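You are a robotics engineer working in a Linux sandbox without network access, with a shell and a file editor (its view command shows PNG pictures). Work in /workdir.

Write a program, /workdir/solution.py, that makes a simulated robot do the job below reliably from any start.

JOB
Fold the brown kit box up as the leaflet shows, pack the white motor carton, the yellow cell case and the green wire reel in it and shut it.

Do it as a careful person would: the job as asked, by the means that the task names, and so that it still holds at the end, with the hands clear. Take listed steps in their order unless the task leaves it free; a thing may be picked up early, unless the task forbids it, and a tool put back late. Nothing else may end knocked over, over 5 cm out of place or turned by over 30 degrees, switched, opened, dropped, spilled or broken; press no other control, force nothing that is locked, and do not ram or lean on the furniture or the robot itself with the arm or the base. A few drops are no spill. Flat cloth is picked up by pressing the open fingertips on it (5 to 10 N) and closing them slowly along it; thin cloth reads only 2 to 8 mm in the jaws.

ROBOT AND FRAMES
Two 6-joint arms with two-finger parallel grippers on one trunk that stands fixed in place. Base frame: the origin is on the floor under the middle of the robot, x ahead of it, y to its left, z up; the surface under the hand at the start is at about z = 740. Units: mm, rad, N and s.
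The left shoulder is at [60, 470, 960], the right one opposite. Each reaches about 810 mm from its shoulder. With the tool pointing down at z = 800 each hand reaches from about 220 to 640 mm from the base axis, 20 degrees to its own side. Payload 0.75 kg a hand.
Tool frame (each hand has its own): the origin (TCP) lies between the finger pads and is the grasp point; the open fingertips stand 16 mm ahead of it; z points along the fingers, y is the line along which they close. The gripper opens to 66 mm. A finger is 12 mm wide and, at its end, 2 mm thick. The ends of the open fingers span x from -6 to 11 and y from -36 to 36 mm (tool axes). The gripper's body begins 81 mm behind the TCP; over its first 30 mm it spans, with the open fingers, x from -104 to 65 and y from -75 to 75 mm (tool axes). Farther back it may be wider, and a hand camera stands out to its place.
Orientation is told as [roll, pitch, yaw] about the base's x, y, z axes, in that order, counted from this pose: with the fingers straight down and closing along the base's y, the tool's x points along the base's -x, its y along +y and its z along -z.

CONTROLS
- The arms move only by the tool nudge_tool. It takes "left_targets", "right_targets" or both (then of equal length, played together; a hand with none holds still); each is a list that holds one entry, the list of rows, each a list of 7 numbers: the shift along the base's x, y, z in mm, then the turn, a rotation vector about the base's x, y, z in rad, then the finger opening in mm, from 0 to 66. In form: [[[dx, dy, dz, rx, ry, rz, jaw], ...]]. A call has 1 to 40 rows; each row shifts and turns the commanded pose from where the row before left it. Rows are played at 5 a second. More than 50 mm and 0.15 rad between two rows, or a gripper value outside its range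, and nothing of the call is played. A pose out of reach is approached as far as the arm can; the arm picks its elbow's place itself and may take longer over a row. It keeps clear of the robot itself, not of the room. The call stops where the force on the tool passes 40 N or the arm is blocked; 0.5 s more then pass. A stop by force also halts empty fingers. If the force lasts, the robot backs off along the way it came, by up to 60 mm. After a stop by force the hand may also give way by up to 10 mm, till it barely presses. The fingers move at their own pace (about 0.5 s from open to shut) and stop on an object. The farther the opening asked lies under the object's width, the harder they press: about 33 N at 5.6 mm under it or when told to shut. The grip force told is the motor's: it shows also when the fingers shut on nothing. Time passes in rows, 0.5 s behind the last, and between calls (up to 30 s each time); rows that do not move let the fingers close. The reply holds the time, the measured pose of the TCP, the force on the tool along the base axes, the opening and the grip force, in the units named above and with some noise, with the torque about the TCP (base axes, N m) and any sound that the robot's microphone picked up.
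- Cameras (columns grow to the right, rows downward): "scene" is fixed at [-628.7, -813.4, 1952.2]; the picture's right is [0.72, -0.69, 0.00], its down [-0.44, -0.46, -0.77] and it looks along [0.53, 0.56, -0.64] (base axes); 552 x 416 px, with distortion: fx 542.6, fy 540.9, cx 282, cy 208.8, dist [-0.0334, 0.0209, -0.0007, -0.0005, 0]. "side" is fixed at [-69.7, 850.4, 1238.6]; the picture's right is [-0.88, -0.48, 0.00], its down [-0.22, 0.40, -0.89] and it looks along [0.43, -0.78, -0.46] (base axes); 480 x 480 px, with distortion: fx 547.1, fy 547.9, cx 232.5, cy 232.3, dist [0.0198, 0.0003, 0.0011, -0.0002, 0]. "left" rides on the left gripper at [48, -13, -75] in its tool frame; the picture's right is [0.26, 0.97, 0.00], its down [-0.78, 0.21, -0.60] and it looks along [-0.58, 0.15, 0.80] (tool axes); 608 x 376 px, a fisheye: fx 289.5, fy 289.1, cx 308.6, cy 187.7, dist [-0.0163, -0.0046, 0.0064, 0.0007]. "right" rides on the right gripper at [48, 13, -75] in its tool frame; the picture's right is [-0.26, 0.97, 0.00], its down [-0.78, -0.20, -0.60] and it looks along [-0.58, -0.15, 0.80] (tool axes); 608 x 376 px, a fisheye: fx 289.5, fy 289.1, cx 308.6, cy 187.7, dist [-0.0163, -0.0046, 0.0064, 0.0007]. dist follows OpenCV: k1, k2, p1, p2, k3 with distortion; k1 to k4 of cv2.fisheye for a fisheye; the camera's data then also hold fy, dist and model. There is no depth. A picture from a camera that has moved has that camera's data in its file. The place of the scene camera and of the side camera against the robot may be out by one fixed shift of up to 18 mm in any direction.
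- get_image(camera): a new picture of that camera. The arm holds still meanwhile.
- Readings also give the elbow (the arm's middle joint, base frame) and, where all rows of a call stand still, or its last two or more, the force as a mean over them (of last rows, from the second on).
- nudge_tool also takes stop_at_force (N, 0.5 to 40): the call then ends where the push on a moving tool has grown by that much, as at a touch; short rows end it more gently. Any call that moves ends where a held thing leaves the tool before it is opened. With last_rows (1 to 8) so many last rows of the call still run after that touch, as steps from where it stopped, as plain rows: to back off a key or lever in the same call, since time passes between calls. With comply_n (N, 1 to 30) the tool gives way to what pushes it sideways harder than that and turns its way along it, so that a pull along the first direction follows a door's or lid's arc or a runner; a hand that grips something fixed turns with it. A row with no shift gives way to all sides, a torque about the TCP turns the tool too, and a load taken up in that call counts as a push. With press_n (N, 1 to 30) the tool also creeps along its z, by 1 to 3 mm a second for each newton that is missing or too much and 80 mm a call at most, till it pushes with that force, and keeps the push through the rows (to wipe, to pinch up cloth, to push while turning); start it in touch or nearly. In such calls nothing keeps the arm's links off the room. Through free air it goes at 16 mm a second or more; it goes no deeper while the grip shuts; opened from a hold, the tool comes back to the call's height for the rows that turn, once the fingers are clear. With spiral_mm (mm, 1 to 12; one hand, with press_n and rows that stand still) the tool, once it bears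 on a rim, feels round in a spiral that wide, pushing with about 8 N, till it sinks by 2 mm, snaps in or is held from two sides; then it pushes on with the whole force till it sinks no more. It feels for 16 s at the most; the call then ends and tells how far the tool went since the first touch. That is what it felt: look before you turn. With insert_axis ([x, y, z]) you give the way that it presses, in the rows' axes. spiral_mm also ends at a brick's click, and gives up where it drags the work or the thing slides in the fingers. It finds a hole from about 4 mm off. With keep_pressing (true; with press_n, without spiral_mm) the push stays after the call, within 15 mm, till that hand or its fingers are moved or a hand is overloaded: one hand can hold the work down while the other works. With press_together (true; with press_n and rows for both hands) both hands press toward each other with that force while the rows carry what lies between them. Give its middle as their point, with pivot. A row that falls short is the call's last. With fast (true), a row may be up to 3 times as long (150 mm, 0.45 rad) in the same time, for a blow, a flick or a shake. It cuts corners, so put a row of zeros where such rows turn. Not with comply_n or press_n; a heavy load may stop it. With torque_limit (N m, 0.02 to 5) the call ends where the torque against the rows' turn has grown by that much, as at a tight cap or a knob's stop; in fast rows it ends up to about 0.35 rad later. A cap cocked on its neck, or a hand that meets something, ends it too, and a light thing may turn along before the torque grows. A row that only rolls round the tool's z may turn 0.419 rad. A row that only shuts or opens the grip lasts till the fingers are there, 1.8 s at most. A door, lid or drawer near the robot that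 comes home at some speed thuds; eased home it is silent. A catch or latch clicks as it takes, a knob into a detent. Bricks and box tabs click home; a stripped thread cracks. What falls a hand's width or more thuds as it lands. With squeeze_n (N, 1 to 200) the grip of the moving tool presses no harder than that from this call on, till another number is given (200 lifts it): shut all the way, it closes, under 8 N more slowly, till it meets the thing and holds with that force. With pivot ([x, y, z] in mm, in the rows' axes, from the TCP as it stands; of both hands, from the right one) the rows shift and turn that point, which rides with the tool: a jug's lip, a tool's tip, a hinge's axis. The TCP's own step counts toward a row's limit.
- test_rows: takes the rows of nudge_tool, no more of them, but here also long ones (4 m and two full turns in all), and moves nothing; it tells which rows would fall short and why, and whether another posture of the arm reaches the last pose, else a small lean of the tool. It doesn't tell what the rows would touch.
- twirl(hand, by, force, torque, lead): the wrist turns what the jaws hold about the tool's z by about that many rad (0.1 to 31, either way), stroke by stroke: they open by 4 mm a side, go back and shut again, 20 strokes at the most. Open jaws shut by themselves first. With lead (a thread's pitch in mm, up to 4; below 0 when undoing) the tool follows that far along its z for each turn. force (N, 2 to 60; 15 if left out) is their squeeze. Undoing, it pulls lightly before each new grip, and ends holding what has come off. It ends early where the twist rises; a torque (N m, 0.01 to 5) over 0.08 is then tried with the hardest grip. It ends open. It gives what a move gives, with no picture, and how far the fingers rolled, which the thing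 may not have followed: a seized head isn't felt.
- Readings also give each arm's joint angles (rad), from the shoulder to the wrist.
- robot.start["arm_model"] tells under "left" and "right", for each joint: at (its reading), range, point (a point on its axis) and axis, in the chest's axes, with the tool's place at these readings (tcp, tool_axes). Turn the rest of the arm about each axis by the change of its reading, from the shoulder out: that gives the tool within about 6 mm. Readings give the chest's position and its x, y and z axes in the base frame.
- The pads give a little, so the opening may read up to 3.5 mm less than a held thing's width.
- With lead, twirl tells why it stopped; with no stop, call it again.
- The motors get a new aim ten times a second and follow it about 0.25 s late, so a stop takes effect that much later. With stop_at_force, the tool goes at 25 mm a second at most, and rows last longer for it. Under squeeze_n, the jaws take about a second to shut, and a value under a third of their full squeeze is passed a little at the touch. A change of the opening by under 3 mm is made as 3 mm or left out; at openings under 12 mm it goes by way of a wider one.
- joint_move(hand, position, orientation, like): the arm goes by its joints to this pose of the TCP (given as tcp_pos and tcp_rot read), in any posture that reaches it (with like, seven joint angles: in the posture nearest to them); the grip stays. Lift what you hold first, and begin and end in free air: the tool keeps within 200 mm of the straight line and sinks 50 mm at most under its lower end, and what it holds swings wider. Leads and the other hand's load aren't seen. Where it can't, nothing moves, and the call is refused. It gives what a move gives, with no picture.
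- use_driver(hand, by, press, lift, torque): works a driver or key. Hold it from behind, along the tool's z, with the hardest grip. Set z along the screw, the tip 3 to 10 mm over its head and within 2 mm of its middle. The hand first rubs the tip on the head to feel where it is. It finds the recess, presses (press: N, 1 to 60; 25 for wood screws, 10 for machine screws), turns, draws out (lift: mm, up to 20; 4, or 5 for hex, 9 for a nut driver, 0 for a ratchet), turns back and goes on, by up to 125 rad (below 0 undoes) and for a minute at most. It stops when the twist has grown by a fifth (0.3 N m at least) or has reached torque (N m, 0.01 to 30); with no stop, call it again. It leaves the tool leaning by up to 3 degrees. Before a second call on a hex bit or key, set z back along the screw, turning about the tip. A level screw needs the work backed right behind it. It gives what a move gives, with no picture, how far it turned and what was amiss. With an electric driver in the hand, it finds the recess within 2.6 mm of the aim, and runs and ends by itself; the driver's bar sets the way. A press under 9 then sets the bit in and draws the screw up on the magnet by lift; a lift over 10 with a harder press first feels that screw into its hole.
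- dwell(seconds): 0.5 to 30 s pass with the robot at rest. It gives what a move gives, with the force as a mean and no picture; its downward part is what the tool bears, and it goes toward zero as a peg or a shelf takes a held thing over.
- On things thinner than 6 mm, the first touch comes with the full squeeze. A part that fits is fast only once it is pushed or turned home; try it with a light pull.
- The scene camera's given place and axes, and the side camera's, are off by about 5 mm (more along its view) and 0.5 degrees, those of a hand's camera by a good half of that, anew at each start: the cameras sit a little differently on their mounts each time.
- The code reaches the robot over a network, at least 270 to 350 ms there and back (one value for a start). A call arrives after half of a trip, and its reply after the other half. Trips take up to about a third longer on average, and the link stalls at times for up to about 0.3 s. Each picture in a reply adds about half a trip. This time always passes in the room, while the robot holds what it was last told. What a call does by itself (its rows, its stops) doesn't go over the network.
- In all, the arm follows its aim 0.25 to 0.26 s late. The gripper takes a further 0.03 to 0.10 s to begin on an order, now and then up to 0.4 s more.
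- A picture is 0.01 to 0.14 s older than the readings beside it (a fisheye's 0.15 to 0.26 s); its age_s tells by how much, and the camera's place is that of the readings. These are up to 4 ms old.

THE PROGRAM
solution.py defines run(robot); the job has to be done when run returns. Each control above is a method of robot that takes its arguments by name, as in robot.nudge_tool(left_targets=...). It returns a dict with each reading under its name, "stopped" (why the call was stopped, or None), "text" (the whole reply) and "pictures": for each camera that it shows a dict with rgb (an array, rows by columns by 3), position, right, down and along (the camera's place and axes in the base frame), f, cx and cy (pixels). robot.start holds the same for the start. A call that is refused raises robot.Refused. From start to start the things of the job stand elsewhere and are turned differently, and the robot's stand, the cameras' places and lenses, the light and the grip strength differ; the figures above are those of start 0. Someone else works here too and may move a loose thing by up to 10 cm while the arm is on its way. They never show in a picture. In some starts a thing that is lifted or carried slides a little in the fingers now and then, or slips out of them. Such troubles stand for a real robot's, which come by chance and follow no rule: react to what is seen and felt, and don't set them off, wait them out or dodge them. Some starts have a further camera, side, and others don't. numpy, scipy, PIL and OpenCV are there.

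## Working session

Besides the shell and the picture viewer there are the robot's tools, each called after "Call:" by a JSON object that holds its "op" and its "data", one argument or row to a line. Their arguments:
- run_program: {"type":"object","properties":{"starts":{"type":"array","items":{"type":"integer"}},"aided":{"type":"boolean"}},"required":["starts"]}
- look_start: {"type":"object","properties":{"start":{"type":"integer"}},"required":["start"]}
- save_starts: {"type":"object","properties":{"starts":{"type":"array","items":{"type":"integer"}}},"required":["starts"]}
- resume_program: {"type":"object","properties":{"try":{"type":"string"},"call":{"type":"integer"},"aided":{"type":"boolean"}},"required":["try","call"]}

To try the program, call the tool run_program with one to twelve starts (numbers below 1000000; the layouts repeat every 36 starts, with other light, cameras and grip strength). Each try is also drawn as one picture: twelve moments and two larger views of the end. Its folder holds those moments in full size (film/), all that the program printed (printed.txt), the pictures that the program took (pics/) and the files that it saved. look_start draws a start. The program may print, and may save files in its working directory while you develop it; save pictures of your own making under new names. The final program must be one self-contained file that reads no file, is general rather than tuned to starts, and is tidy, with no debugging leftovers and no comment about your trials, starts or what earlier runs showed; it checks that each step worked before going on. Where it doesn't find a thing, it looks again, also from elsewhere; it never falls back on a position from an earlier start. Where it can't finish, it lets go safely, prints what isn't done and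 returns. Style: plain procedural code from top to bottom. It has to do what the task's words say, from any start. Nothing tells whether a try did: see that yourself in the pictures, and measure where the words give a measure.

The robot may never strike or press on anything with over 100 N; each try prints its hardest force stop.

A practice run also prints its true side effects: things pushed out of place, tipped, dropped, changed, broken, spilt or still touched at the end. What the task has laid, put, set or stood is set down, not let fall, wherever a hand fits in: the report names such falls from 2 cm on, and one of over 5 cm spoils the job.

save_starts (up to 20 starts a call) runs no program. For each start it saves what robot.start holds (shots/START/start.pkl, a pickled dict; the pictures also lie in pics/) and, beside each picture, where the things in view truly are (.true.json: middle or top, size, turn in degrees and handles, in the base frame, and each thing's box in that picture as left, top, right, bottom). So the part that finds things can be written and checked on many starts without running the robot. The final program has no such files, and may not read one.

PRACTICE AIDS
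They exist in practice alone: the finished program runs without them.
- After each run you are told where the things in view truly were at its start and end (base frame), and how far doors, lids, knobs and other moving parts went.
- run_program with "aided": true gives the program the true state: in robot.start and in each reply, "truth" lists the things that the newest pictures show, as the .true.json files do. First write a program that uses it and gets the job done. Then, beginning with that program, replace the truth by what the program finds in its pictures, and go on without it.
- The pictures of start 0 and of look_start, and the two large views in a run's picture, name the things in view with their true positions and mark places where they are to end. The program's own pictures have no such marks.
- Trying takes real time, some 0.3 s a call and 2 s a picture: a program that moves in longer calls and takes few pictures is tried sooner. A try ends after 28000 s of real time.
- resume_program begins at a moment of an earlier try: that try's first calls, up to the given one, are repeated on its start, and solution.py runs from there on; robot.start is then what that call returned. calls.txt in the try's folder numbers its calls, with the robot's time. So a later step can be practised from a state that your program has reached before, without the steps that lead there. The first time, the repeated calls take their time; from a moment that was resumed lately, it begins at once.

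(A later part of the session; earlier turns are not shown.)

```bash
cd /workdir; wc -l src/*.py; cat src/p1_head.py src/p2_move.py
```

```text
  143 src/p1_head.py
  142 src/p2_move.py
  284 src/p3_see.py
   55 src/p4_find.py
  141 src/p5_look.py
  270 src/p6_fold.py
  188 src/p7_pack.py
   91 src/p8_run.py
 1314 total
"""Fold the kit box, pack the motor carton, the cell case and the wire reel in it, and shut it.

Lengths are in mm, forces in N and the box's angles in degrees. The box frame has its origin under the middle of the
box's bottom, +Y toward the lid and z up from the table. The hand cameras do all the looking.
"""
import cv2
import numpy as np
from scipy.optimize import least_squares
from scipy.spatial.transform import Rotation

TABLE = 740.0
SIDE = {'left': 1, 'right': -1}
OTHER = {'left': 'right', 'right': 'left'}
TIP = np.array([3.0, 0.0, 16.0])                        # midway between the fingertips, in the tool frame
JOINT_LOW = np.array([-3.04, -1.80, 0.05, -3.04, -1.82, -3.04])
JOINT_HIGH = np.array([3.02, 1.19, 3.07, 3.02, 2.16, 3.02])
DEAD_BAND = np.array([3, 23, 9, 1.5, 5, 3.5]) / 1000    # rad by which friction lets a joint trail its command
SAG = np.array([0, 3.1, 1.0, 10, 6, 5]) / 1000          # rad for each N m of the arm's weight
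STIFFNESS = np.array([130, 200, 600, 36, 100, 25.0])    # N m for each rad

LINK = {}       # the robot, its last reply, and whether left and right are swapped for a box that lies end for end
ARM = {}        # for each hand: its commanded pose, its aim and its calibration
BOX = {}        # the box's place (x, y, yaw) and the angle of each crease
ITEM = {}       # for each item on the table: x, y, yaw


class Trouble(Exception):
    """A step did not work."""


# ---------------------------------------------------------------- geometry and kinematics

def turn(axis, degrees):
    c, s = np.cos(np.radians(degrees)), np.sin(np.radians(degrees))
    return np.array({'x': [[1, 0, 0], [0, c, -s], [0, s, c]], 'y': [[c, 0, s], [0, 1, 0], [-s, 0, c]],
                     'z': [[c, -s, 0], [s, c, 0], [0, 0, 1]]}[axis])


def rotation(vector):
    return cv2.Rodrigues(np.asarray(vector, float))[0]


def rotvec(matrix):
    return Rotation.from_matrix(matrix).as_rotvec()


def unit(v):
    return np.asarray(v, float) / (np.linalg.norm(v, axis=-1, keepdims=True) + 1e-9)


def heading(degrees):
    return np.array([np.cos(np.radians(degrees)), np.sin(np.radians(degrees))])


def wrapped(degrees):
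    return (degrees + 180) % 360 - 180


def lean(toward, tilt, roll=0):
    """Fingers down, tilted toward a heading. At roll 0 they close across it and the camera looks along it."""
    return turn('z', toward) @ turn('y', 180 - tilt) @ turn('z', roll)


def between(keys, steps):
    """Rows that lead through the given keys, so many steps from each to the next."""
    keys = np.array(keys, float)
    times = np.linspace(0, len(keys) - 1, (len(keys) - 1) * steps + 1)[1:]
    return np.array([np.interp(times, np.arange(len(keys)), column) for column in keys.T]).T


def shoulder(hand):
    return np.array([60.0, 470.0 * SIDE[hand], 960.0])


def chain(hand, q):
    """The TCP, the tool's axes, and a point and an axis for each joint."""
    s, d = -SIDE[hand], np.degrees(q)
    base = turn('z', s * d[0])
    upper = base @ turn('y', d[1])
    fore = upper @ turn('y', d[2])
    twist = fore @ turn('z', s * d[3])
    tool = twist @ turn('y', d[4]) @ turn('z', s * d[5])
    elbow = shoulder(hand) + upper @ [60, 0, 300]
    wrist = elbow + fore @ [0, 0, 300]
    points = np.array([shoulder(hand), shoulder(hand), elbow, wrist, wrist, wrist])
    axes = np.array([s * base[:, 2], base[:, 1], base[:, 1], s * fore[:, 2], twist[:, 1], s * tool[:, 2]])
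    return wrist + 199.7 * tool[:, 2], tool, points, axes


def forward(hand, q):
    return chain(hand, q)[:2]


def inverse(hand, tcp, axes, like=None):
    """Joint angles for a pose of the TCP, or None out of reach."""
    s, upper, bend = -SIDE[hand], np.hypot(60, 300), np.arctan2(60, 300)
    wrist = tcp - 199.7 * axes[:, 2] - shoulder(hand)
    far = np.linalg.norm(wrist)
    at_shoulder = (far ** 2 + upper ** 2 - 300 ** 2) / (2 * far * upper)
    at_elbow = (far ** 2 - upper ** 2 - 300 ** 2) / (2 * upper * 300)
    if max(abs(at_shoulder), abs(at_elbow)) > 1:
        return None
    q1 = np.arctan2(wrist[1], wrist[0])
    q2 = np.arctan2(np.hypot(*wrist[:2]), wrist[2]) - np.arccos(at_shoulder) - bend
    q3 = np.arccos(at_elbow) + bend
    m = (turn('z', np.degrees(q1)) @ turn('y', np.degrees(q2 + q3))).T @ axes
    q = np.array([s * q1, q2, q3, s * np.arctan2(m[1, 2], m[0, 2]), np.arccos(np.clip(m[2, 2], -1, 1)),
                  s * np.arctan2(m[2, 1], -m[2, 0])])
    flipped = np.r_[q[:3], q[3] - np.copysign(np.pi, q[3]), -q[4], q[5] - np.copysign(np.pi, q[5])]
    return flipped if like is not None and np.abs(flipped - like).sum() < np.abs(q - like).sum() else q


def joint_torques(hand, q, force, at):
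    """Torques that a force at a point of the tool takes."""
    tcp, tool, points, axes = chain(hand, q)
    return (np.cross(tcp + tool @ at - points, force) * axes).sum(1) / 1000


def droop(hand, q):
    """How far the arm's own weight turns each joint."""
    _, tool, points, axes = chain(hand, q)
    links = (((points[1] + points[2]) / 2, 0.8, 2), ((points[2] + points[3]) / 2, 0.9, 3),
             (points[3] + 110 * tool[:, 2] - 12 * tool[:, 0], 1.1, 6))
    return SAG * sum((np.cross(middle - points, [0, 0, -9.81 * mass]) * axes).sum(1) * (np.arange(6) < bearers)
                     for middle, mass, bearers in links) / 1000


def comfortable(hand, tip, axes):
    """Whether the arm takes this pose well clear of its limits and of a straight wrist."""
    q = inverse(hand, tip - axes @ TIP, axes)
    return q is not None and q[1] < 1.15 and q[2] > 0.42 and abs(q[3]) < 1.7 and 0.3 < q[4] < 2.05 and abs(q[5]) < 2.9


def eased(hand, tip, axes):
    """The pose, leant away from the shoulder as far as the reach needs."""
    across = np.cross(unit((tip - shoulder(hand)) * [1, 1, 0]), [0, 0, 1])
    for tilt in np.radians(np.arange(45)):
        leant = rotation(across * tilt) @ axes
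        q = inverse(hand, tip - leant @ TIP, leant)
        if q is not None and q[1] < 1.13 and q[2] > 0.45:
            break
    return tip, leant


# ---------------------------------------------------------------- moving the arms

def real(hand):
    return hand if LINK['mirror'] > 0 else OTHER[hand]


def joints(hand):
    return np.delete(np.array(LINK['reply'][real(hand) + '_joint angles'], float), 2)


def gap(hand):
    return float(np.clip(LINK['reply'][real(hand) + '_finger_gap'], 0, 66))


def tip_pose(hand, q):
    tcp, axes = forward(hand, q + ARM[hand]['calibration'][:6])
    return tcp + axes @ TIP, axes


def aim(hand):
    return tip_pose(hand, ARM[hand]['q'])


def reset_command(hand):
    """After a stop the robot commands the pose it stands in; the next free move corrects what is left."""
    q = joints(hand)
    ARM[hand].update(q=q, command=forward(hand, q - ARM[hand]['trim'] - droop(hand, q)), lost=True)


def take_over(mirror):
    """Starts afresh. With mirror -1 the program works in the room's mirror image, with the hands swapped."""
    LINK['mirror'] = mirror
    for hand in SIDE:
        ARM[hand] = {'calibration': np.zeros(12), 'trim': np.zeros(6), 'way': np.zeros(6), 'push': np.zeros(3),
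                     'jaw': 66, 'brightest': -9, 'load': None}
        reset_command(hand)


def command_row(hand, tip, axes, jaw, push=(0, 0, 0), at=TIP):
    """A row that brings the fingertips truly there and pushes so at a point of the tool, for all the arm's give."""
    arm, push = ARM[hand], np.array(push, float)
    offsets = arm['calibration'][:6]
    q = inverse(hand, tip - axes @ TIP, axes, arm['q'] + offsets)
    if q is None or (q - offsets < JOINT_LOW).any() or (q - offsets > JOINT_HIGH).any():
        raise Trouble(f'the {real(hand)} hand cannot reach the place')
    step = q - offsets - arm['q'] + 0.25 * joint_torques(hand, q, push - arm['push'], at) / STIFFNESS
    moved = np.clip(np.abs(step) / 0.0015, 0, 1)
    way = (1 - moved) * arm['way'] + moved * np.sign(step)
    arm.update(q=q - offsets, way=way, push=push, jaw=jaw, last=(tip, axes, jaw, push, at))
    if push[2] < -9:    # a firm press has to outweigh the shoulder's friction while that joint lifts
        push = push + [0, 0, 800 * min(0, way[1]) * STIFFNESS[1] * DEAD_BAND[1] / np.hypot(*(tip - shoulder(hand))[:2])]
    lead = DEAD_BAND * way + joint_torques(hand, q, push, at) / STIFFNESS - arm['trim'] - droop(hand, arm['q'])
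    (old_tcp, old_axes), (tcp, tool) = arm['command'], forward(hand, arm['q'] + lead)
    shift, spin = tcp - old_tcp, rotvec(tool @ old_axes.T)
    shift, spin = unit(shift) * min(np.linalg.norm(shift), 49), unit(spin) * min(np.linalg.norm(spin), 0.148)
    arm['command'] = old_tcp + shift, rotation(spin) @ old_axes
    m = LINK['mirror']
    return np.r_[shift * [1, m, 1], spin * [m, 1, m], jaw].tolist()


def follow(paths, **options):
    """Plays each hand's path of (tip, axes, jaw[, push[, at]]); a shorter path holds its end."""
    count = max(len(path) for path in paths.values())
    paths = {hand: (path + path[-1:] * count)[:count] for hand, path in paths.items()}
    for start in range(0, count, 40):
        kept = {hand: dict(ARM[hand]) for hand in paths}
        try:
            rows = {real(hand) + '_targets': [[command_row(hand, *pose) for pose in path[start:start + 40]]]
                    for hand, path in paths.items()}
            reply = LINK['reply'] = LINK['robot'].nudge_tool(**rows, **options)
        except (Trouble, LINK['robot'].Refused) as why:
            ARM.update(kept)
            raise Trouble(str(why)) from None
        LINK['heard'] += reply['text']
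        stop = reply['stopped'] or ('out of reach' in reply['text'] and 'a pose was out of reach')
        if stop:
            for hand in SIDE:
                reset_command(hand)
            if 'left the tool' not in stop:
                raise Trouble(stop)
            played = start + int(stop.split('row ')[1].split()[0])
            return follow({hand: paths[hand][min(played, count - 1):] if hand in paths else [ARM[hand]['last']]
                           for hand in SIDE}, **options)


def straight(start, end, jaw, twist=0.1):
    shift, spin = end[0] - start[0], rotvec(end[1] @ start[1].T)
    count = int(max(np.linalg.norm(shift) / 35, np.linalg.norm(spin) / twist)) + 1
    return [(start[0] + shift * k, rotation(spin * k) @ start[1], jaw) for k in np.arange(1, count + 1) / count]


def swing(hand, start, end, jaw):
    """A free path whose turn follows the joints, so that the wrist never wraps round."""
    first = inverse(hand, start[0] - start[1] @ TIP, start[1], ARM[hand]['q'])
    last = inverse(hand, end[0] - end[1] @ TIP, end[1])
    if first is None or last is None:
        raise Trouble(f'the {real(hand)} hand cannot reach the place')
    poses = [forward(hand, first + (last - first) * k)[1] for k in np.linspace(0, 1, 9)]
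    spin = sum(np.linalg.norm(rotvec(a @ b.T)) for a, b in zip(poses, poses[1:]))
    count = int(max(np.linalg.norm(end[0] - start[0]) / 35, spin / 0.11)) + 1
    return [(start[0] + (end[0] - start[0]) * k, forward(hand, first + (last - first) * k)[1], jaw)
            for k in np.arange(1, count + 1) / count]


def travel(goals, height=845):
    """Takes each hand up, over and down to its (tip, axes, jaw), and learns from how it comes to rest."""
    paths, before = {}, {hand: joints(hand) for hand in goals}
    for hand, (tip, axes, jaw, *_) in goals.items():
        here = aim(hand)
        above = eased(hand, np.r_[here[0][:2], max(here[0][2], height)], here[1])
        over = eased(hand, np.r_[tip[:2], max(tip[2], height)], axes)
        path = straight(here, above, ARM[hand]['jaw']) + swing(hand, above, over, jaw) + straight(over, (tip, axes), jaw)
        path = [here] + [(*eased(hand, *step[:2]), step[2]) for step in path[:-1]] + path[-1:] * 2
        paths[hand] = [step for a, b in zip(path, path[1:]) for step in straight(a, b, b[2], 0.135)]
    follow(paths)
    for hand in goals:
        arm, q = ARM[hand], joints(hand)
        if arm.pop('lost', False):
            (tcp, axes), (wanted, wanted_axes) = forward(hand, q), forward(hand, arm['q'])
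            arm['command'] = arm['command'][0] + tcp - wanted, axes @ wanted_axes.T @ arm['command'][1]
        else:
            telling = (np.abs(arm['way']) > 0.9) & (np.abs(q - before[hand]) > 0.001)
            arm['trim'] = arm['trim'] + 0.8 * np.clip(q - arm['q'], -0.008, 0.008) * telling


def lift(hand, rise=60, jaw=None):
    tip, axes = aim(hand)
    jaw = ARM[hand]['jaw'] if jaw is None else jaw
    follow({hand: [(*eased(hand, tip + [0, 0, z], axes), jaw) for z in (0, 0, 6, rise / 3 + 4, rise * 2 / 3, rise)]})


def watching(hand, spot, toward, tilt, distance, roll=0):
    """The hand's pose from which its camera sees a spot of the table in the part that the open fingers leave free."""
    axes = lean(toward, tilt, roll)
    eye = np.r_[spot[:2], TABLE] - axes @ turn('y', -14) @ [0, 0, distance]
    return (*eased(hand, eye + axes @ (TIP - [48, 0, -75]), axes), 66)


def take_picture(hand):
    return make_view(hand, LINK['robot'].get_image(camera=real(hand))['pictures'][real(hand)])
```

```bash
cd /workdir; cat src/p6_fold.py src/p8_run.py
```

```text
# ---------------------------------------------------------------- folding

WORK = {'x': 408.0, 'y': 85.0, 'yaw': 180.0}    # where both hands reach every crease of the flat blank
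TRAY = {'x': 450.0, 'y': 15.0, 'yaw': 90.0}     # where the tray is packed and shut, its lid toward the robot

# For each flap: the hand that starts it, a point of its crease, its outward heading, its length, the hand's heading
# against that one, and how far inside the crease the inner finger stands.
FLAPS = {'side+': ('left', (86.5, -55), 0, 49, 90, 8), 'side-': ('left', (-86.5, -55), 180, 49, -90, 8),
         'wing+': ('right', (82, 255), 0, 39, -90, 8), 'wing-': ('right', (-82, 255), 180, 39, 90, 8),
         'flap': ('right', (0, 313.5), 90, 40, 90, 8), 'inner': ('left', (0, -147.4), -90, 45.1, -90, 3)}


def pose(tip, axes, jaw, push=(0, 0, 0), at=TIP):
    """A pose of a path, given in the box frame."""
    return world(tip), turned(axes), jaw, turned(np.array(push, float)), at


def lies_at(goal, mm, degrees):
    return max(abs(BOX['x'] - goal['x']), abs(BOX['y'] - goal['y'])) < mm and abs(wrapped(BOX['yaw'] - goal['yaw'])) < degrees


def drag_blank(attempt):
    """Slides the blank to the work place under the shut fingertips of both hands."""
    def finger(hand, spot, z, force=0, drag=(0, 0, 0)):
        leant = eased(hand, world([*spot, z]), turned(lean(100 * SIDE[hand], 10, 90 * SIDE[hand])))
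        return (*leant, 0, force * (0.55 * np.array(drag) - [0, 0, 1]))

    def awkward(hand, spot):
        """Prefers the middle of the bottom or of the lid, over the table and within easy reach."""
        tip = world([*spot, 0])
        far = np.hypot(*(tip - shoulder(hand))[:2])
        return abs(spot[0]) + abs(spot[1] - 87 + 122 * SIDE[hand]) + 5 * max(0, 330 - tip[0]) + 3 * max(0, far - 590)

    spots = {hand: min(((x, y) for x in range(-60, 61, 15) for y in ys), key=lambda spot: awkward(hand, spot))
             for hand, ys in (('left', (-35, -65, -115)), ('right', (150, 180, 210)))}
    for hand in SIDE:
        travel({hand: finger(hand, spots[hand], 25)})
    follow({hand: [finger(hand, spots[hand], *key) for key in ((14,), (7,), (3, 3), (3, 6), (3, 6))] for hand in SIDE},
           squeeze_n=200)
    paths = {hand: [] for hand in SIDE}
    for place in poses_between(dict(BOX), WORK):
        before = {hand: world([*spots[hand], 3]) for hand in SIDE}
        BOX.update(place)
        for hand in SIDE:
            paths[hand].append(finger(hand, spots[hand], 3, 6, unit(world([*spots[hand], 3]) - before[hand])))
    follow({hand: paths[hand] + paths[hand][-1:] * 2 + [finger(hand, spots[hand], z) for z in (3, 12, 40, 70)]
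            for hand in SIDE})


def pin(hand, spot, axes, force):
    """Holds the blank down with shut fingertips."""
    travel({hand: pose([*spot, 25], axes, 0)})
    follow({hand: [pose([*spot, z], axes, 0, (0, 0, -push))
                   for z, push in ((14, 0), (7, 0), (3, 0), (3, 4), (3, 8), (3, force), (3, force))]}, squeeze_n=200)


def prise_up(name, attempt):
    """Starts a flat flap: one finger holds the card inside the crease, the other pad lifts the flap by its edge."""
    hand, crease, outward, length, toward, inset = FLAPS[name]
    frame, origin = turn('z', outward), np.r_[crease, 1.5]
    upright, bias = lean(toward, 8 if name == 'side-' else 5), (-0.7, -1.2, 0)[attempt % 3]

    def at(x, z, apart, tilt, jaw, push=0):
        """The inner fingertip x outside the crease and z above it, the hand rolled about it by tilt."""
        rolled = frame @ turn('y', -tilt - bias)
        half, axes = rolled @ [apart / 2, 0, 0], rolled @ upright
        return pose(origin + frame @ [x, 0, z] + half, axes, min(jaw, 66), (0, 0, -push), TIP - axes.T @ half)

    def held(least):
        """How far apart the fingers are and where the inner one stands, if they still hold the flap."""
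        if gap(hand) < least:
            raise Trouble(f'the {name} panel slipped from the fingers')
        tip, axes = tip_pose(hand, joints(hand))
        across = axes[:, 1] @ turned(frame)
        return gap(hand), ((local(tip) - origin) @ frame - np.sign(across[0]) * across * gap(hand) / 2)[0]

    # Bring the outer finger against the edge, pinch, and roll the edge off the table.
    g, x = length + inset + 2, -inset - 5
    travel({hand: at(x + 6, 14, g, -5, g + 6)})
    follow({hand: [at(x + 6, z, g, -5, g + 6) for z in (9, 6, 4)]
            + [at(x + out, 3.2, g, -5, g + out, 2) for out in (6, 3.5, 1, 0, 0)]}, squeeze_n=200)
    level = -np.degrees(3 / g) - 0.3
    follow({hand: [at(x, 1.5, g, level, jaw, push) for jaw, push in ((g, 5), (g, 10), (g, 14))]
            + [at(x, 1.5, g, tilt, length - 8, 14) for tilt in (level, level, -2, -0.5, 2, 5)]}, squeeze_n=7)
    g, x = held(length - 5)
    follow({hand: [at(x - 1, 1.5, g, tilt, length - 10, 14) for tilt in (8, 12, 16, 20, 24)]}, squeeze_n=11)

    # The edge now stays a little off the table: take it deeper on the pad and lever the flap well up.
    g, x = held(length - 7)
    width = length * heading(10)[0]
    wide = min(66, width + inset + 8)
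    anew = x + max(g + 1.5 - length, 0) / heading(24)[0] + width + 6 - wide
    follow({hand: [at(x, 1.5, g, tilt, g + 3, 10) for tilt in (18, 13, 9)] + [at(x, 3, g, 9, g + 3)]
            + [at(x - (wide - g) / 2, 5, wide, 9, wide)] * 2
            + [at(anew, z, wide, -1.5, wide, push) for z, push in ((6, 0), (5, 0), (3, 0), (1.5, 5), (1.5, 10), (1.5, 14))]},
           squeeze_n=200)
    follow({hand: [at(anew, 1.5, wide, -1.5, width - 12, 14)] * 3}, squeeze_n=12)
    g, x = held(width - 9)
    follow({hand: [at(x, 1.5, g, tilt, width - 12, 14) for tilt in np.linspace(-1.5, 48, 11)[1:]]})
    BOX[name] = 14 if name == 'inner' else 26
    g, x = held(width - 9)
    follow({hand: [at(x, 1.5, g, tilt, g + 3, 10) for tilt in (42, 36, 30, 24)] + [at(x, 3, g, 20, g + 8)]
            + [at(x - 4, z, g + 10, tilt, g + 14) for z, tilt in ((6, 16), (6, 12), (20, 6), (45, 0), (70, 0))]},
           squeeze_n=200)


def overbend(angle):
    """How far a crease has to be bent to come to rest at this angle."""
    return angle / 0.6 + 12


def push_over(name, peak):
    """Bends a started flap over to the peak angle with one pad, while the other hand holds the blank."""
    _, crease, outward, length, _, _ = FLAPS[name]
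    frame, origin = turn('z', outward), np.r_[crease, 1.5]
    if name == 'flap':
        hand, axes = 'right', lean(180, 3)
        pin('left', (0, 150), lean(90, 38), 14)
    else:
        middle = 0 if name.startswith('side') else 238
        hand = 'left' if name in ('side-', 'wing+') else 'right'
        axes, origin[1] = lean(90 * SIDE[hand], 34), middle - 20 * SIDE[hand]
        pin(OTHER[hand], (-52 * np.sign(crease[0]), middle + 20 * SIDE[hand]), lean(-90 * SIDE[hand], 38), 14)
    corner = 5 * np.hypot(*axes[:2, 2])

    def at(angle, clear=0, share=1, rise=0, depth=8):
        """The outer pad on the flap at this angle, or clear outside it, with a share of the force that it takes."""
        (c, s), arm, apart = heading(angle), length - depth, np.interp(angle, [40, 95], [64, 18])
        if angle < 90:
            x, z = length * c + 1.5 * s, length * s - 1.5 * c - depth
            push = [-share * max((1.25 * angle + 22) / length, 2.5), 0, 0]
        else:
            x, z = arm * c + 1.5 * s, arm * s - 1.5 * c
            force = share * ((1.25 * angle + 22) / arm + (length > 45) * np.interp(angle, [125, 145], [0, 8]))
            push = [-force * s, 0, force * c]
        return pose(origin + frame @ [x + clear - apart / 2, 0, z + corner + rise], axes, apart, frame @ push,
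                    TIP + axes.T @ frame @ [apart / 2, 0, 0])

    travel({hand: at(26, 10, 0, 25)})
    upright = min(peak, 100)
    back = min(peak - 5, 95) if peak > 130 else 0.6 * peak
    follow({hand: [at(26, *key, 10) for key in ((10, 0, 12), (10, 0, 3), (9, 0, 0), (5, 0, 0), (2, 0.3, 0), (0, 0.7, 0))]
            + [at(angle, 0, 1, 0, np.interp(angle, [26, 90], [10, 8])) for angle in np.linspace(26, upright, 15)[1:]]
            + [at(angle) for angle in np.r_[upright:min(peak, 130):6, 130:peak:2, peak, peak]]}, squeeze_n=200)
    LINK['robot'].dwell(seconds=2)
    BOX[name] = 0.6 * (peak - 12)
    BOX.update({ear: -38 for ear in PANELS if PANELS[ear][0] == name})
    follow({hand: [at(angle, 0, (angle - back) / (peak - back)) for angle in np.linspace(peak, back, 9)[1:]]
            + [at(back, clear, 0, rise) for clear, rise in ((6, 0), (10, 2), (11, 12), (11, 30), (11, 55))]})
    lift(OTHER[hand], 70)


def fold_ear(name, peak):
    """Pinches an ear of an upright side wall from above and turns it in."""
    sx, sy = 1 if name[-1] == '+' else -1, -1 if name.startswith('front') else 1
    hand, radius = ('left', 42) if sy < 0 else ('right', 39)
    pin(OTHER[hand], (0, 225 if sy < 0 else -165), lean(100 * sy, 10, 90 * sy), 8)

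    def at(angle, jaw, z=30):
        swung = turn('z', angle * sx * sy)
        tip = np.array([86.5 * sx, 88 * sy, 0]) + swung @ [0, sy * radius, z]
        return (*eased(hand, world(tip), turned(swung @ lean(90 * sx * sy, 0))), jaw)

    first = np.clip(BOX[name], -25, 90)
    travel({hand: at(first, 56, 70)})
    follow({hand: [at(first, 56, z) for z in (55, 42, 30, 30)] + [at(first, jaw) for jaw in (30, 0, 0, 0)]}, squeeze_n=200)
    if not 1 < gap(hand) < 8:
        raise Trouble(f'the {name} panel is not between the fingers')
    follow({hand: [at(angle, 0) for angle in np.r_[np.linspace(first, peak, 24)[1:], peak]]})
    LINK['robot'].dwell(seconds=2)
    BOX[name] = 88
    follow({hand: [at(angle, 0) for angle in np.linspace(peak, 88, 9)[1:]] + [at(88, 24, z) for z in (30, 30, 45, 65, 90)]})
    lift(OTHER[hand])


def roll_front(attempt):
    """Raises the front wall, rolls its inner wall over the ears and presses its tabs home."""
    def at(inside, z, tilt, apart, inward=0, up=0, jaw=None):
        """The left hand's inner fingertip so far inside the front crease, the hand leaning out by tilt."""
        rolled = turn('x', tilt)
        half, axes = rolled @ [0, apart / 2, 0], rolled @ lean(180, 3)
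        return pose([-45, inside - 91.5, z] - half, axes, apart if jaw is None else jaw, (0, inward, up),
                    TIP + axes.T @ half)

    def ridge(z, force=0):
        """The right hand's lower fingertip on the fold over the far tab."""
        axes = lean(225, 37, -90)
        return pose([66, -85.5, z] + 2 * np.sign(axes[2, 1]) * axes[:, 1], axes, 0, (0, 0, -force))

    pin('right', (0, 25), lean(-90, 35, -90), 14)
    travel({'left': at(-120, 12, 31, 0)})
    follow({'left': [at(-118, 6, 31, 0), at(-114, 3, 31, 0), at(-109, 2.5, 31, 0)] + [at(*key) for key in between(
        [(-105, 2.5, 31, 0, 1, 0), (-98, 6, 33, 0, 3, 0), (-90, 22, 35, 0, 3, 0), (-79, 40, 35, 0, 2, 0),
         (-60, 55, 35, 0, 2, 0), (-38, 63, 35, 0, 1, 0)], 3)]}, squeeze_n=200)
    BOX.update(front=52, top=39, inner=79)
    follow({'left': [at(*key) for key in between(
        [(-38, 63, 35, 0, 1, 0), (-30, 67, 30, 25, 1, 0), (-22, 70, 25, 50, 1, 0), (-22, 70, 25, 50, 1, 0),
         (0, 72, 20, 50, 1, 0), (16, 68, 20, 50, 1, -1), (27, 60, 20, 50, 1, -2), (30, 52, 20, 48, 0, -3),
         (30, 44, 18, 40, 0, -4), (28, 36, 15, 34, 0, -4), (25, 29, 10, 28, 0, -3), (21, 24, 5, 22, 0, -2)], 3)]})
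    LINK['heard'] = ''
    follow({'left': [at(inside, z, 0, apart, 0, -3, 0) for inside, z, apart in ((18, 21, 19), (15, 19, 16), (12, 18, 13))]
            + [at(8.4, z, 0, 10, 0, -force, 0) for z, force in ((18, 3), (18, 3), (16, 6), (15, 9), (14, 12), (13, 14))]})
    follow({'left': [at(8.4, 14, 0, 10, 0, -6, 0)] * 2})
    lift('right', 75)
    travel({'right': ridge(75)}, 815)
    follow({'right': [ridge(*key) for key in ((68,), (62,), (58,), (56, 4), (55, 8), (54, 12), (53, 16), (52, 18),
                                              (51, 21), (51, 23), (51, 23))]})
    follow({'left': [at(8.4, z, 0, 10, jaw=14) for z in (14, 14, 14, 17, 20, 20, 20, 20)]})
    if LINK['heard'].count('click') >= 2:
        BOX.update(front=90, top=90, inner=89)
    follow({'left': [at(8.4, z, 0, 10, jaw=jaw) for z, jaw in ((20, 30), (20, 30), (20, 50), (40, 50), (65, 50), (85, 50))]})
    lift('right')


def on_lid(back, lid, along, outside=0):
    """A point so far along the lid and outside it, with the back wall and the lid at these angles."""
    c, s = heading(back + lid)
    return np.r_[0, [91.5, 1.5] + 49.1 * heading(back) + along * np.array([c, s]) + outside * np.array([s, -c])]


def tipped(point, angle):
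    return turn('x', angle) @ np.add(point, [0, 93, 0]) - [0, 93, 0]


def on_front_wall(tilt, z=22, jaw=0, angle=0):
    return pose(tipped([50, -88, z], angle), turn('x', angle) @ lean(180, tilt), jaw)


def take_front_wall(tilt):
    travel({'left': on_front_wall(tilt, 75, 40)})
    follow({'left': [on_front_wall(tilt, z, jaw) for z, jaw in ((58, 40), (40, 40), (28, 40), (22, 40), (22, 20),
                                                                 (22, 0), (22, 0), (22, 0))]}, squeeze_n=200)
    if not 5 < gap('left') < 14:
        raise Trouble('the front wall is not between the fingers')


def leave_front_wall(tilt):
    follow({'left': [on_front_wall(tilt, z, 34) for z in (22, 22, 22, 40, 60, 85)]})


def raise_lid(attempt):
    """Tips the tray by its front wall so that a finger gets under the lid, and creases back wall and lid upward."""
    def under(angle, back, lid, clear=0):
        tilt = np.interp(angle + back + lid, [30, 80], [45, 35])
        slope = max(angle + back + lid, 114 - tilt)
        edge = tipped(on_lid(back, lid, 173, 1.5), angle)
        return pose(edge + np.r_[-10, (clear + 2) * heading(slope - 90) - 18 * heading(slope)], lean(-105, tilt, 90), 0)

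    take_front_wall(4)
    follow({'left': [on_front_wall(4, angle=angle) for angle in np.linspace(0, 22, 8)]})
    travel({'right': under(22, -6, -3, 35)}, 900)
    keys = between([(22, -6, -3, 35), (22, -6, -3, 0), (22, 6, 4, 0), (18, 22, 10, 0), (10, 42, 12, 0), (3, 66, 12, 0),
                    (0, 90, 14, 0), (0, 90, 30, 0), (0, 90, 47, 0)], 4)
    follow({'right': [under(*key) for key in keys], 'left': [on_front_wall(4, angle=key[0]) for key in keys]})
    BOX.update(back=38, lid=18)
    follow({'right': [under(0, *key) for key in between([(90, 47, 0), (72, 34, 0), (52, 20, 0), (44, 18, 45)], 4)]})
    lift('right')
    leave_front_wall(4)


def turn_tray(attempt):
    take_front_wall(20)
    path = []
    for place in poses_between(dict(BOX), TRAY, 14):
        BOX.update(place)
        path.append(on_front_wall(20))
    follow({'left': path + path[-1:]})
    leave_front_wall(20)


# ---------------------------------------------------------------- the job

def let_go():
    """Puts back what a hand carries, opens the fingers a little and lifts both hands clear."""
    for hand in SIDE:
        load, ARM[hand]['load'] = ARM[hand]['load'], None
        try:
            if load:
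                travel({hand: (*load, 0)}, TABLE + 74)
            if aim(hand)[0][2] < TABLE + 220:
                lift(hand, 70, min(66, gap(hand) + 12))
        except Trouble as why:
            print(f'letting go with the {real(hand)} hand: {why}')


def work(what, done, step, changed=(), tries=3):
    """Does a step, with a fresh look after each go, until the pictures show that it has worked."""
    for attempt in range(tries):
        if done():
            return
        try:
            step(attempt)
        except Trouble as why:
            print(f'{what}: {why}')
            let_go()
        look(*changed)
    if not done():
        raise Trouble(f'{what} did not work')


def place_blank():
    work('sliding the box into place', lambda: lies_at(WORK, 12, 4), drag_blank, tries=7)


def fold(what, done, step, changed, tries=3):
    """Like work, with the blank brought back to the work place before each go."""
    work(what, done, lambda attempt: place_blank() or step(attempt), changed, tries)


def start_flap(name):
    fold(f'starting the {name} panel', lambda: BOX[name] > (8 if name == 'inner' else 17),
         lambda attempt: prise_up(name, attempt), [name], 7)


def fold_flap(name, angle, least):
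    start_flap(name)
    fold(f'folding the {name} panel', lambda: BOX[name] > least,
         lambda attempt: push_over(name, overbend(angle + 3 * attempt)),
         [name] + [ear for ear in PANELS if PANELS[ear][0] == name])


def fold_tray():
    for name in ('side+', 'side-'):
        start_flap(name)
    for name in ('side+', 'side-'):
        fold_flap(name, 89, 84)
    for name in ('front ear+', 'front ear-', 'back ear+', 'back ear-'):
        fold(f'folding the {name} panel', lambda: BOX[name] > 78, lambda attempt: fold_ear(name, 155 + 4 * attempt), [name])
    start_flap('inner')
    fold('rolling the front wall', lambda: BOX['front'] > 80 and BOX['top'] + BOX['inner'] > 165, roll_front, ['front'])


def crease_lid():
    for name in ('wing+', 'wing-'):
        start_flap(name)
    for name in ('wing+', 'wing-'):
        fold_flap(name, 53, 44)
    fold_flap('flap', 91, 84)
    fold('raising the lid', lambda: BOX['back'] > 28, raise_lid, ['back', 'lid'])
    work('turning the tray', lambda: lies_at(TRAY, 12, 5), turn_tray)


def shut():
    work('lowering the lid', lambda: BOX['back'] > 80 and BOX['lid'] > 60, lambda attempt: lower_lid(), ['lid'])
    work('tucking the flap in', lambda: BOX['lid'] > 86, lambda attempt: tuck_flap(), ['lid'])


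def run(robot):
    LINK.update(robot=robot, reply=robot.start, heard='')
    take_over(1)
    try:
        clear_the_way(calibrate())
        fold_tray()
        crease_lid()
        pack()
        shut()
        print('The box is folded, packed and shut.')
    except Trouble as why:
        let_go()
        print(f'Not done: {why}.')
```

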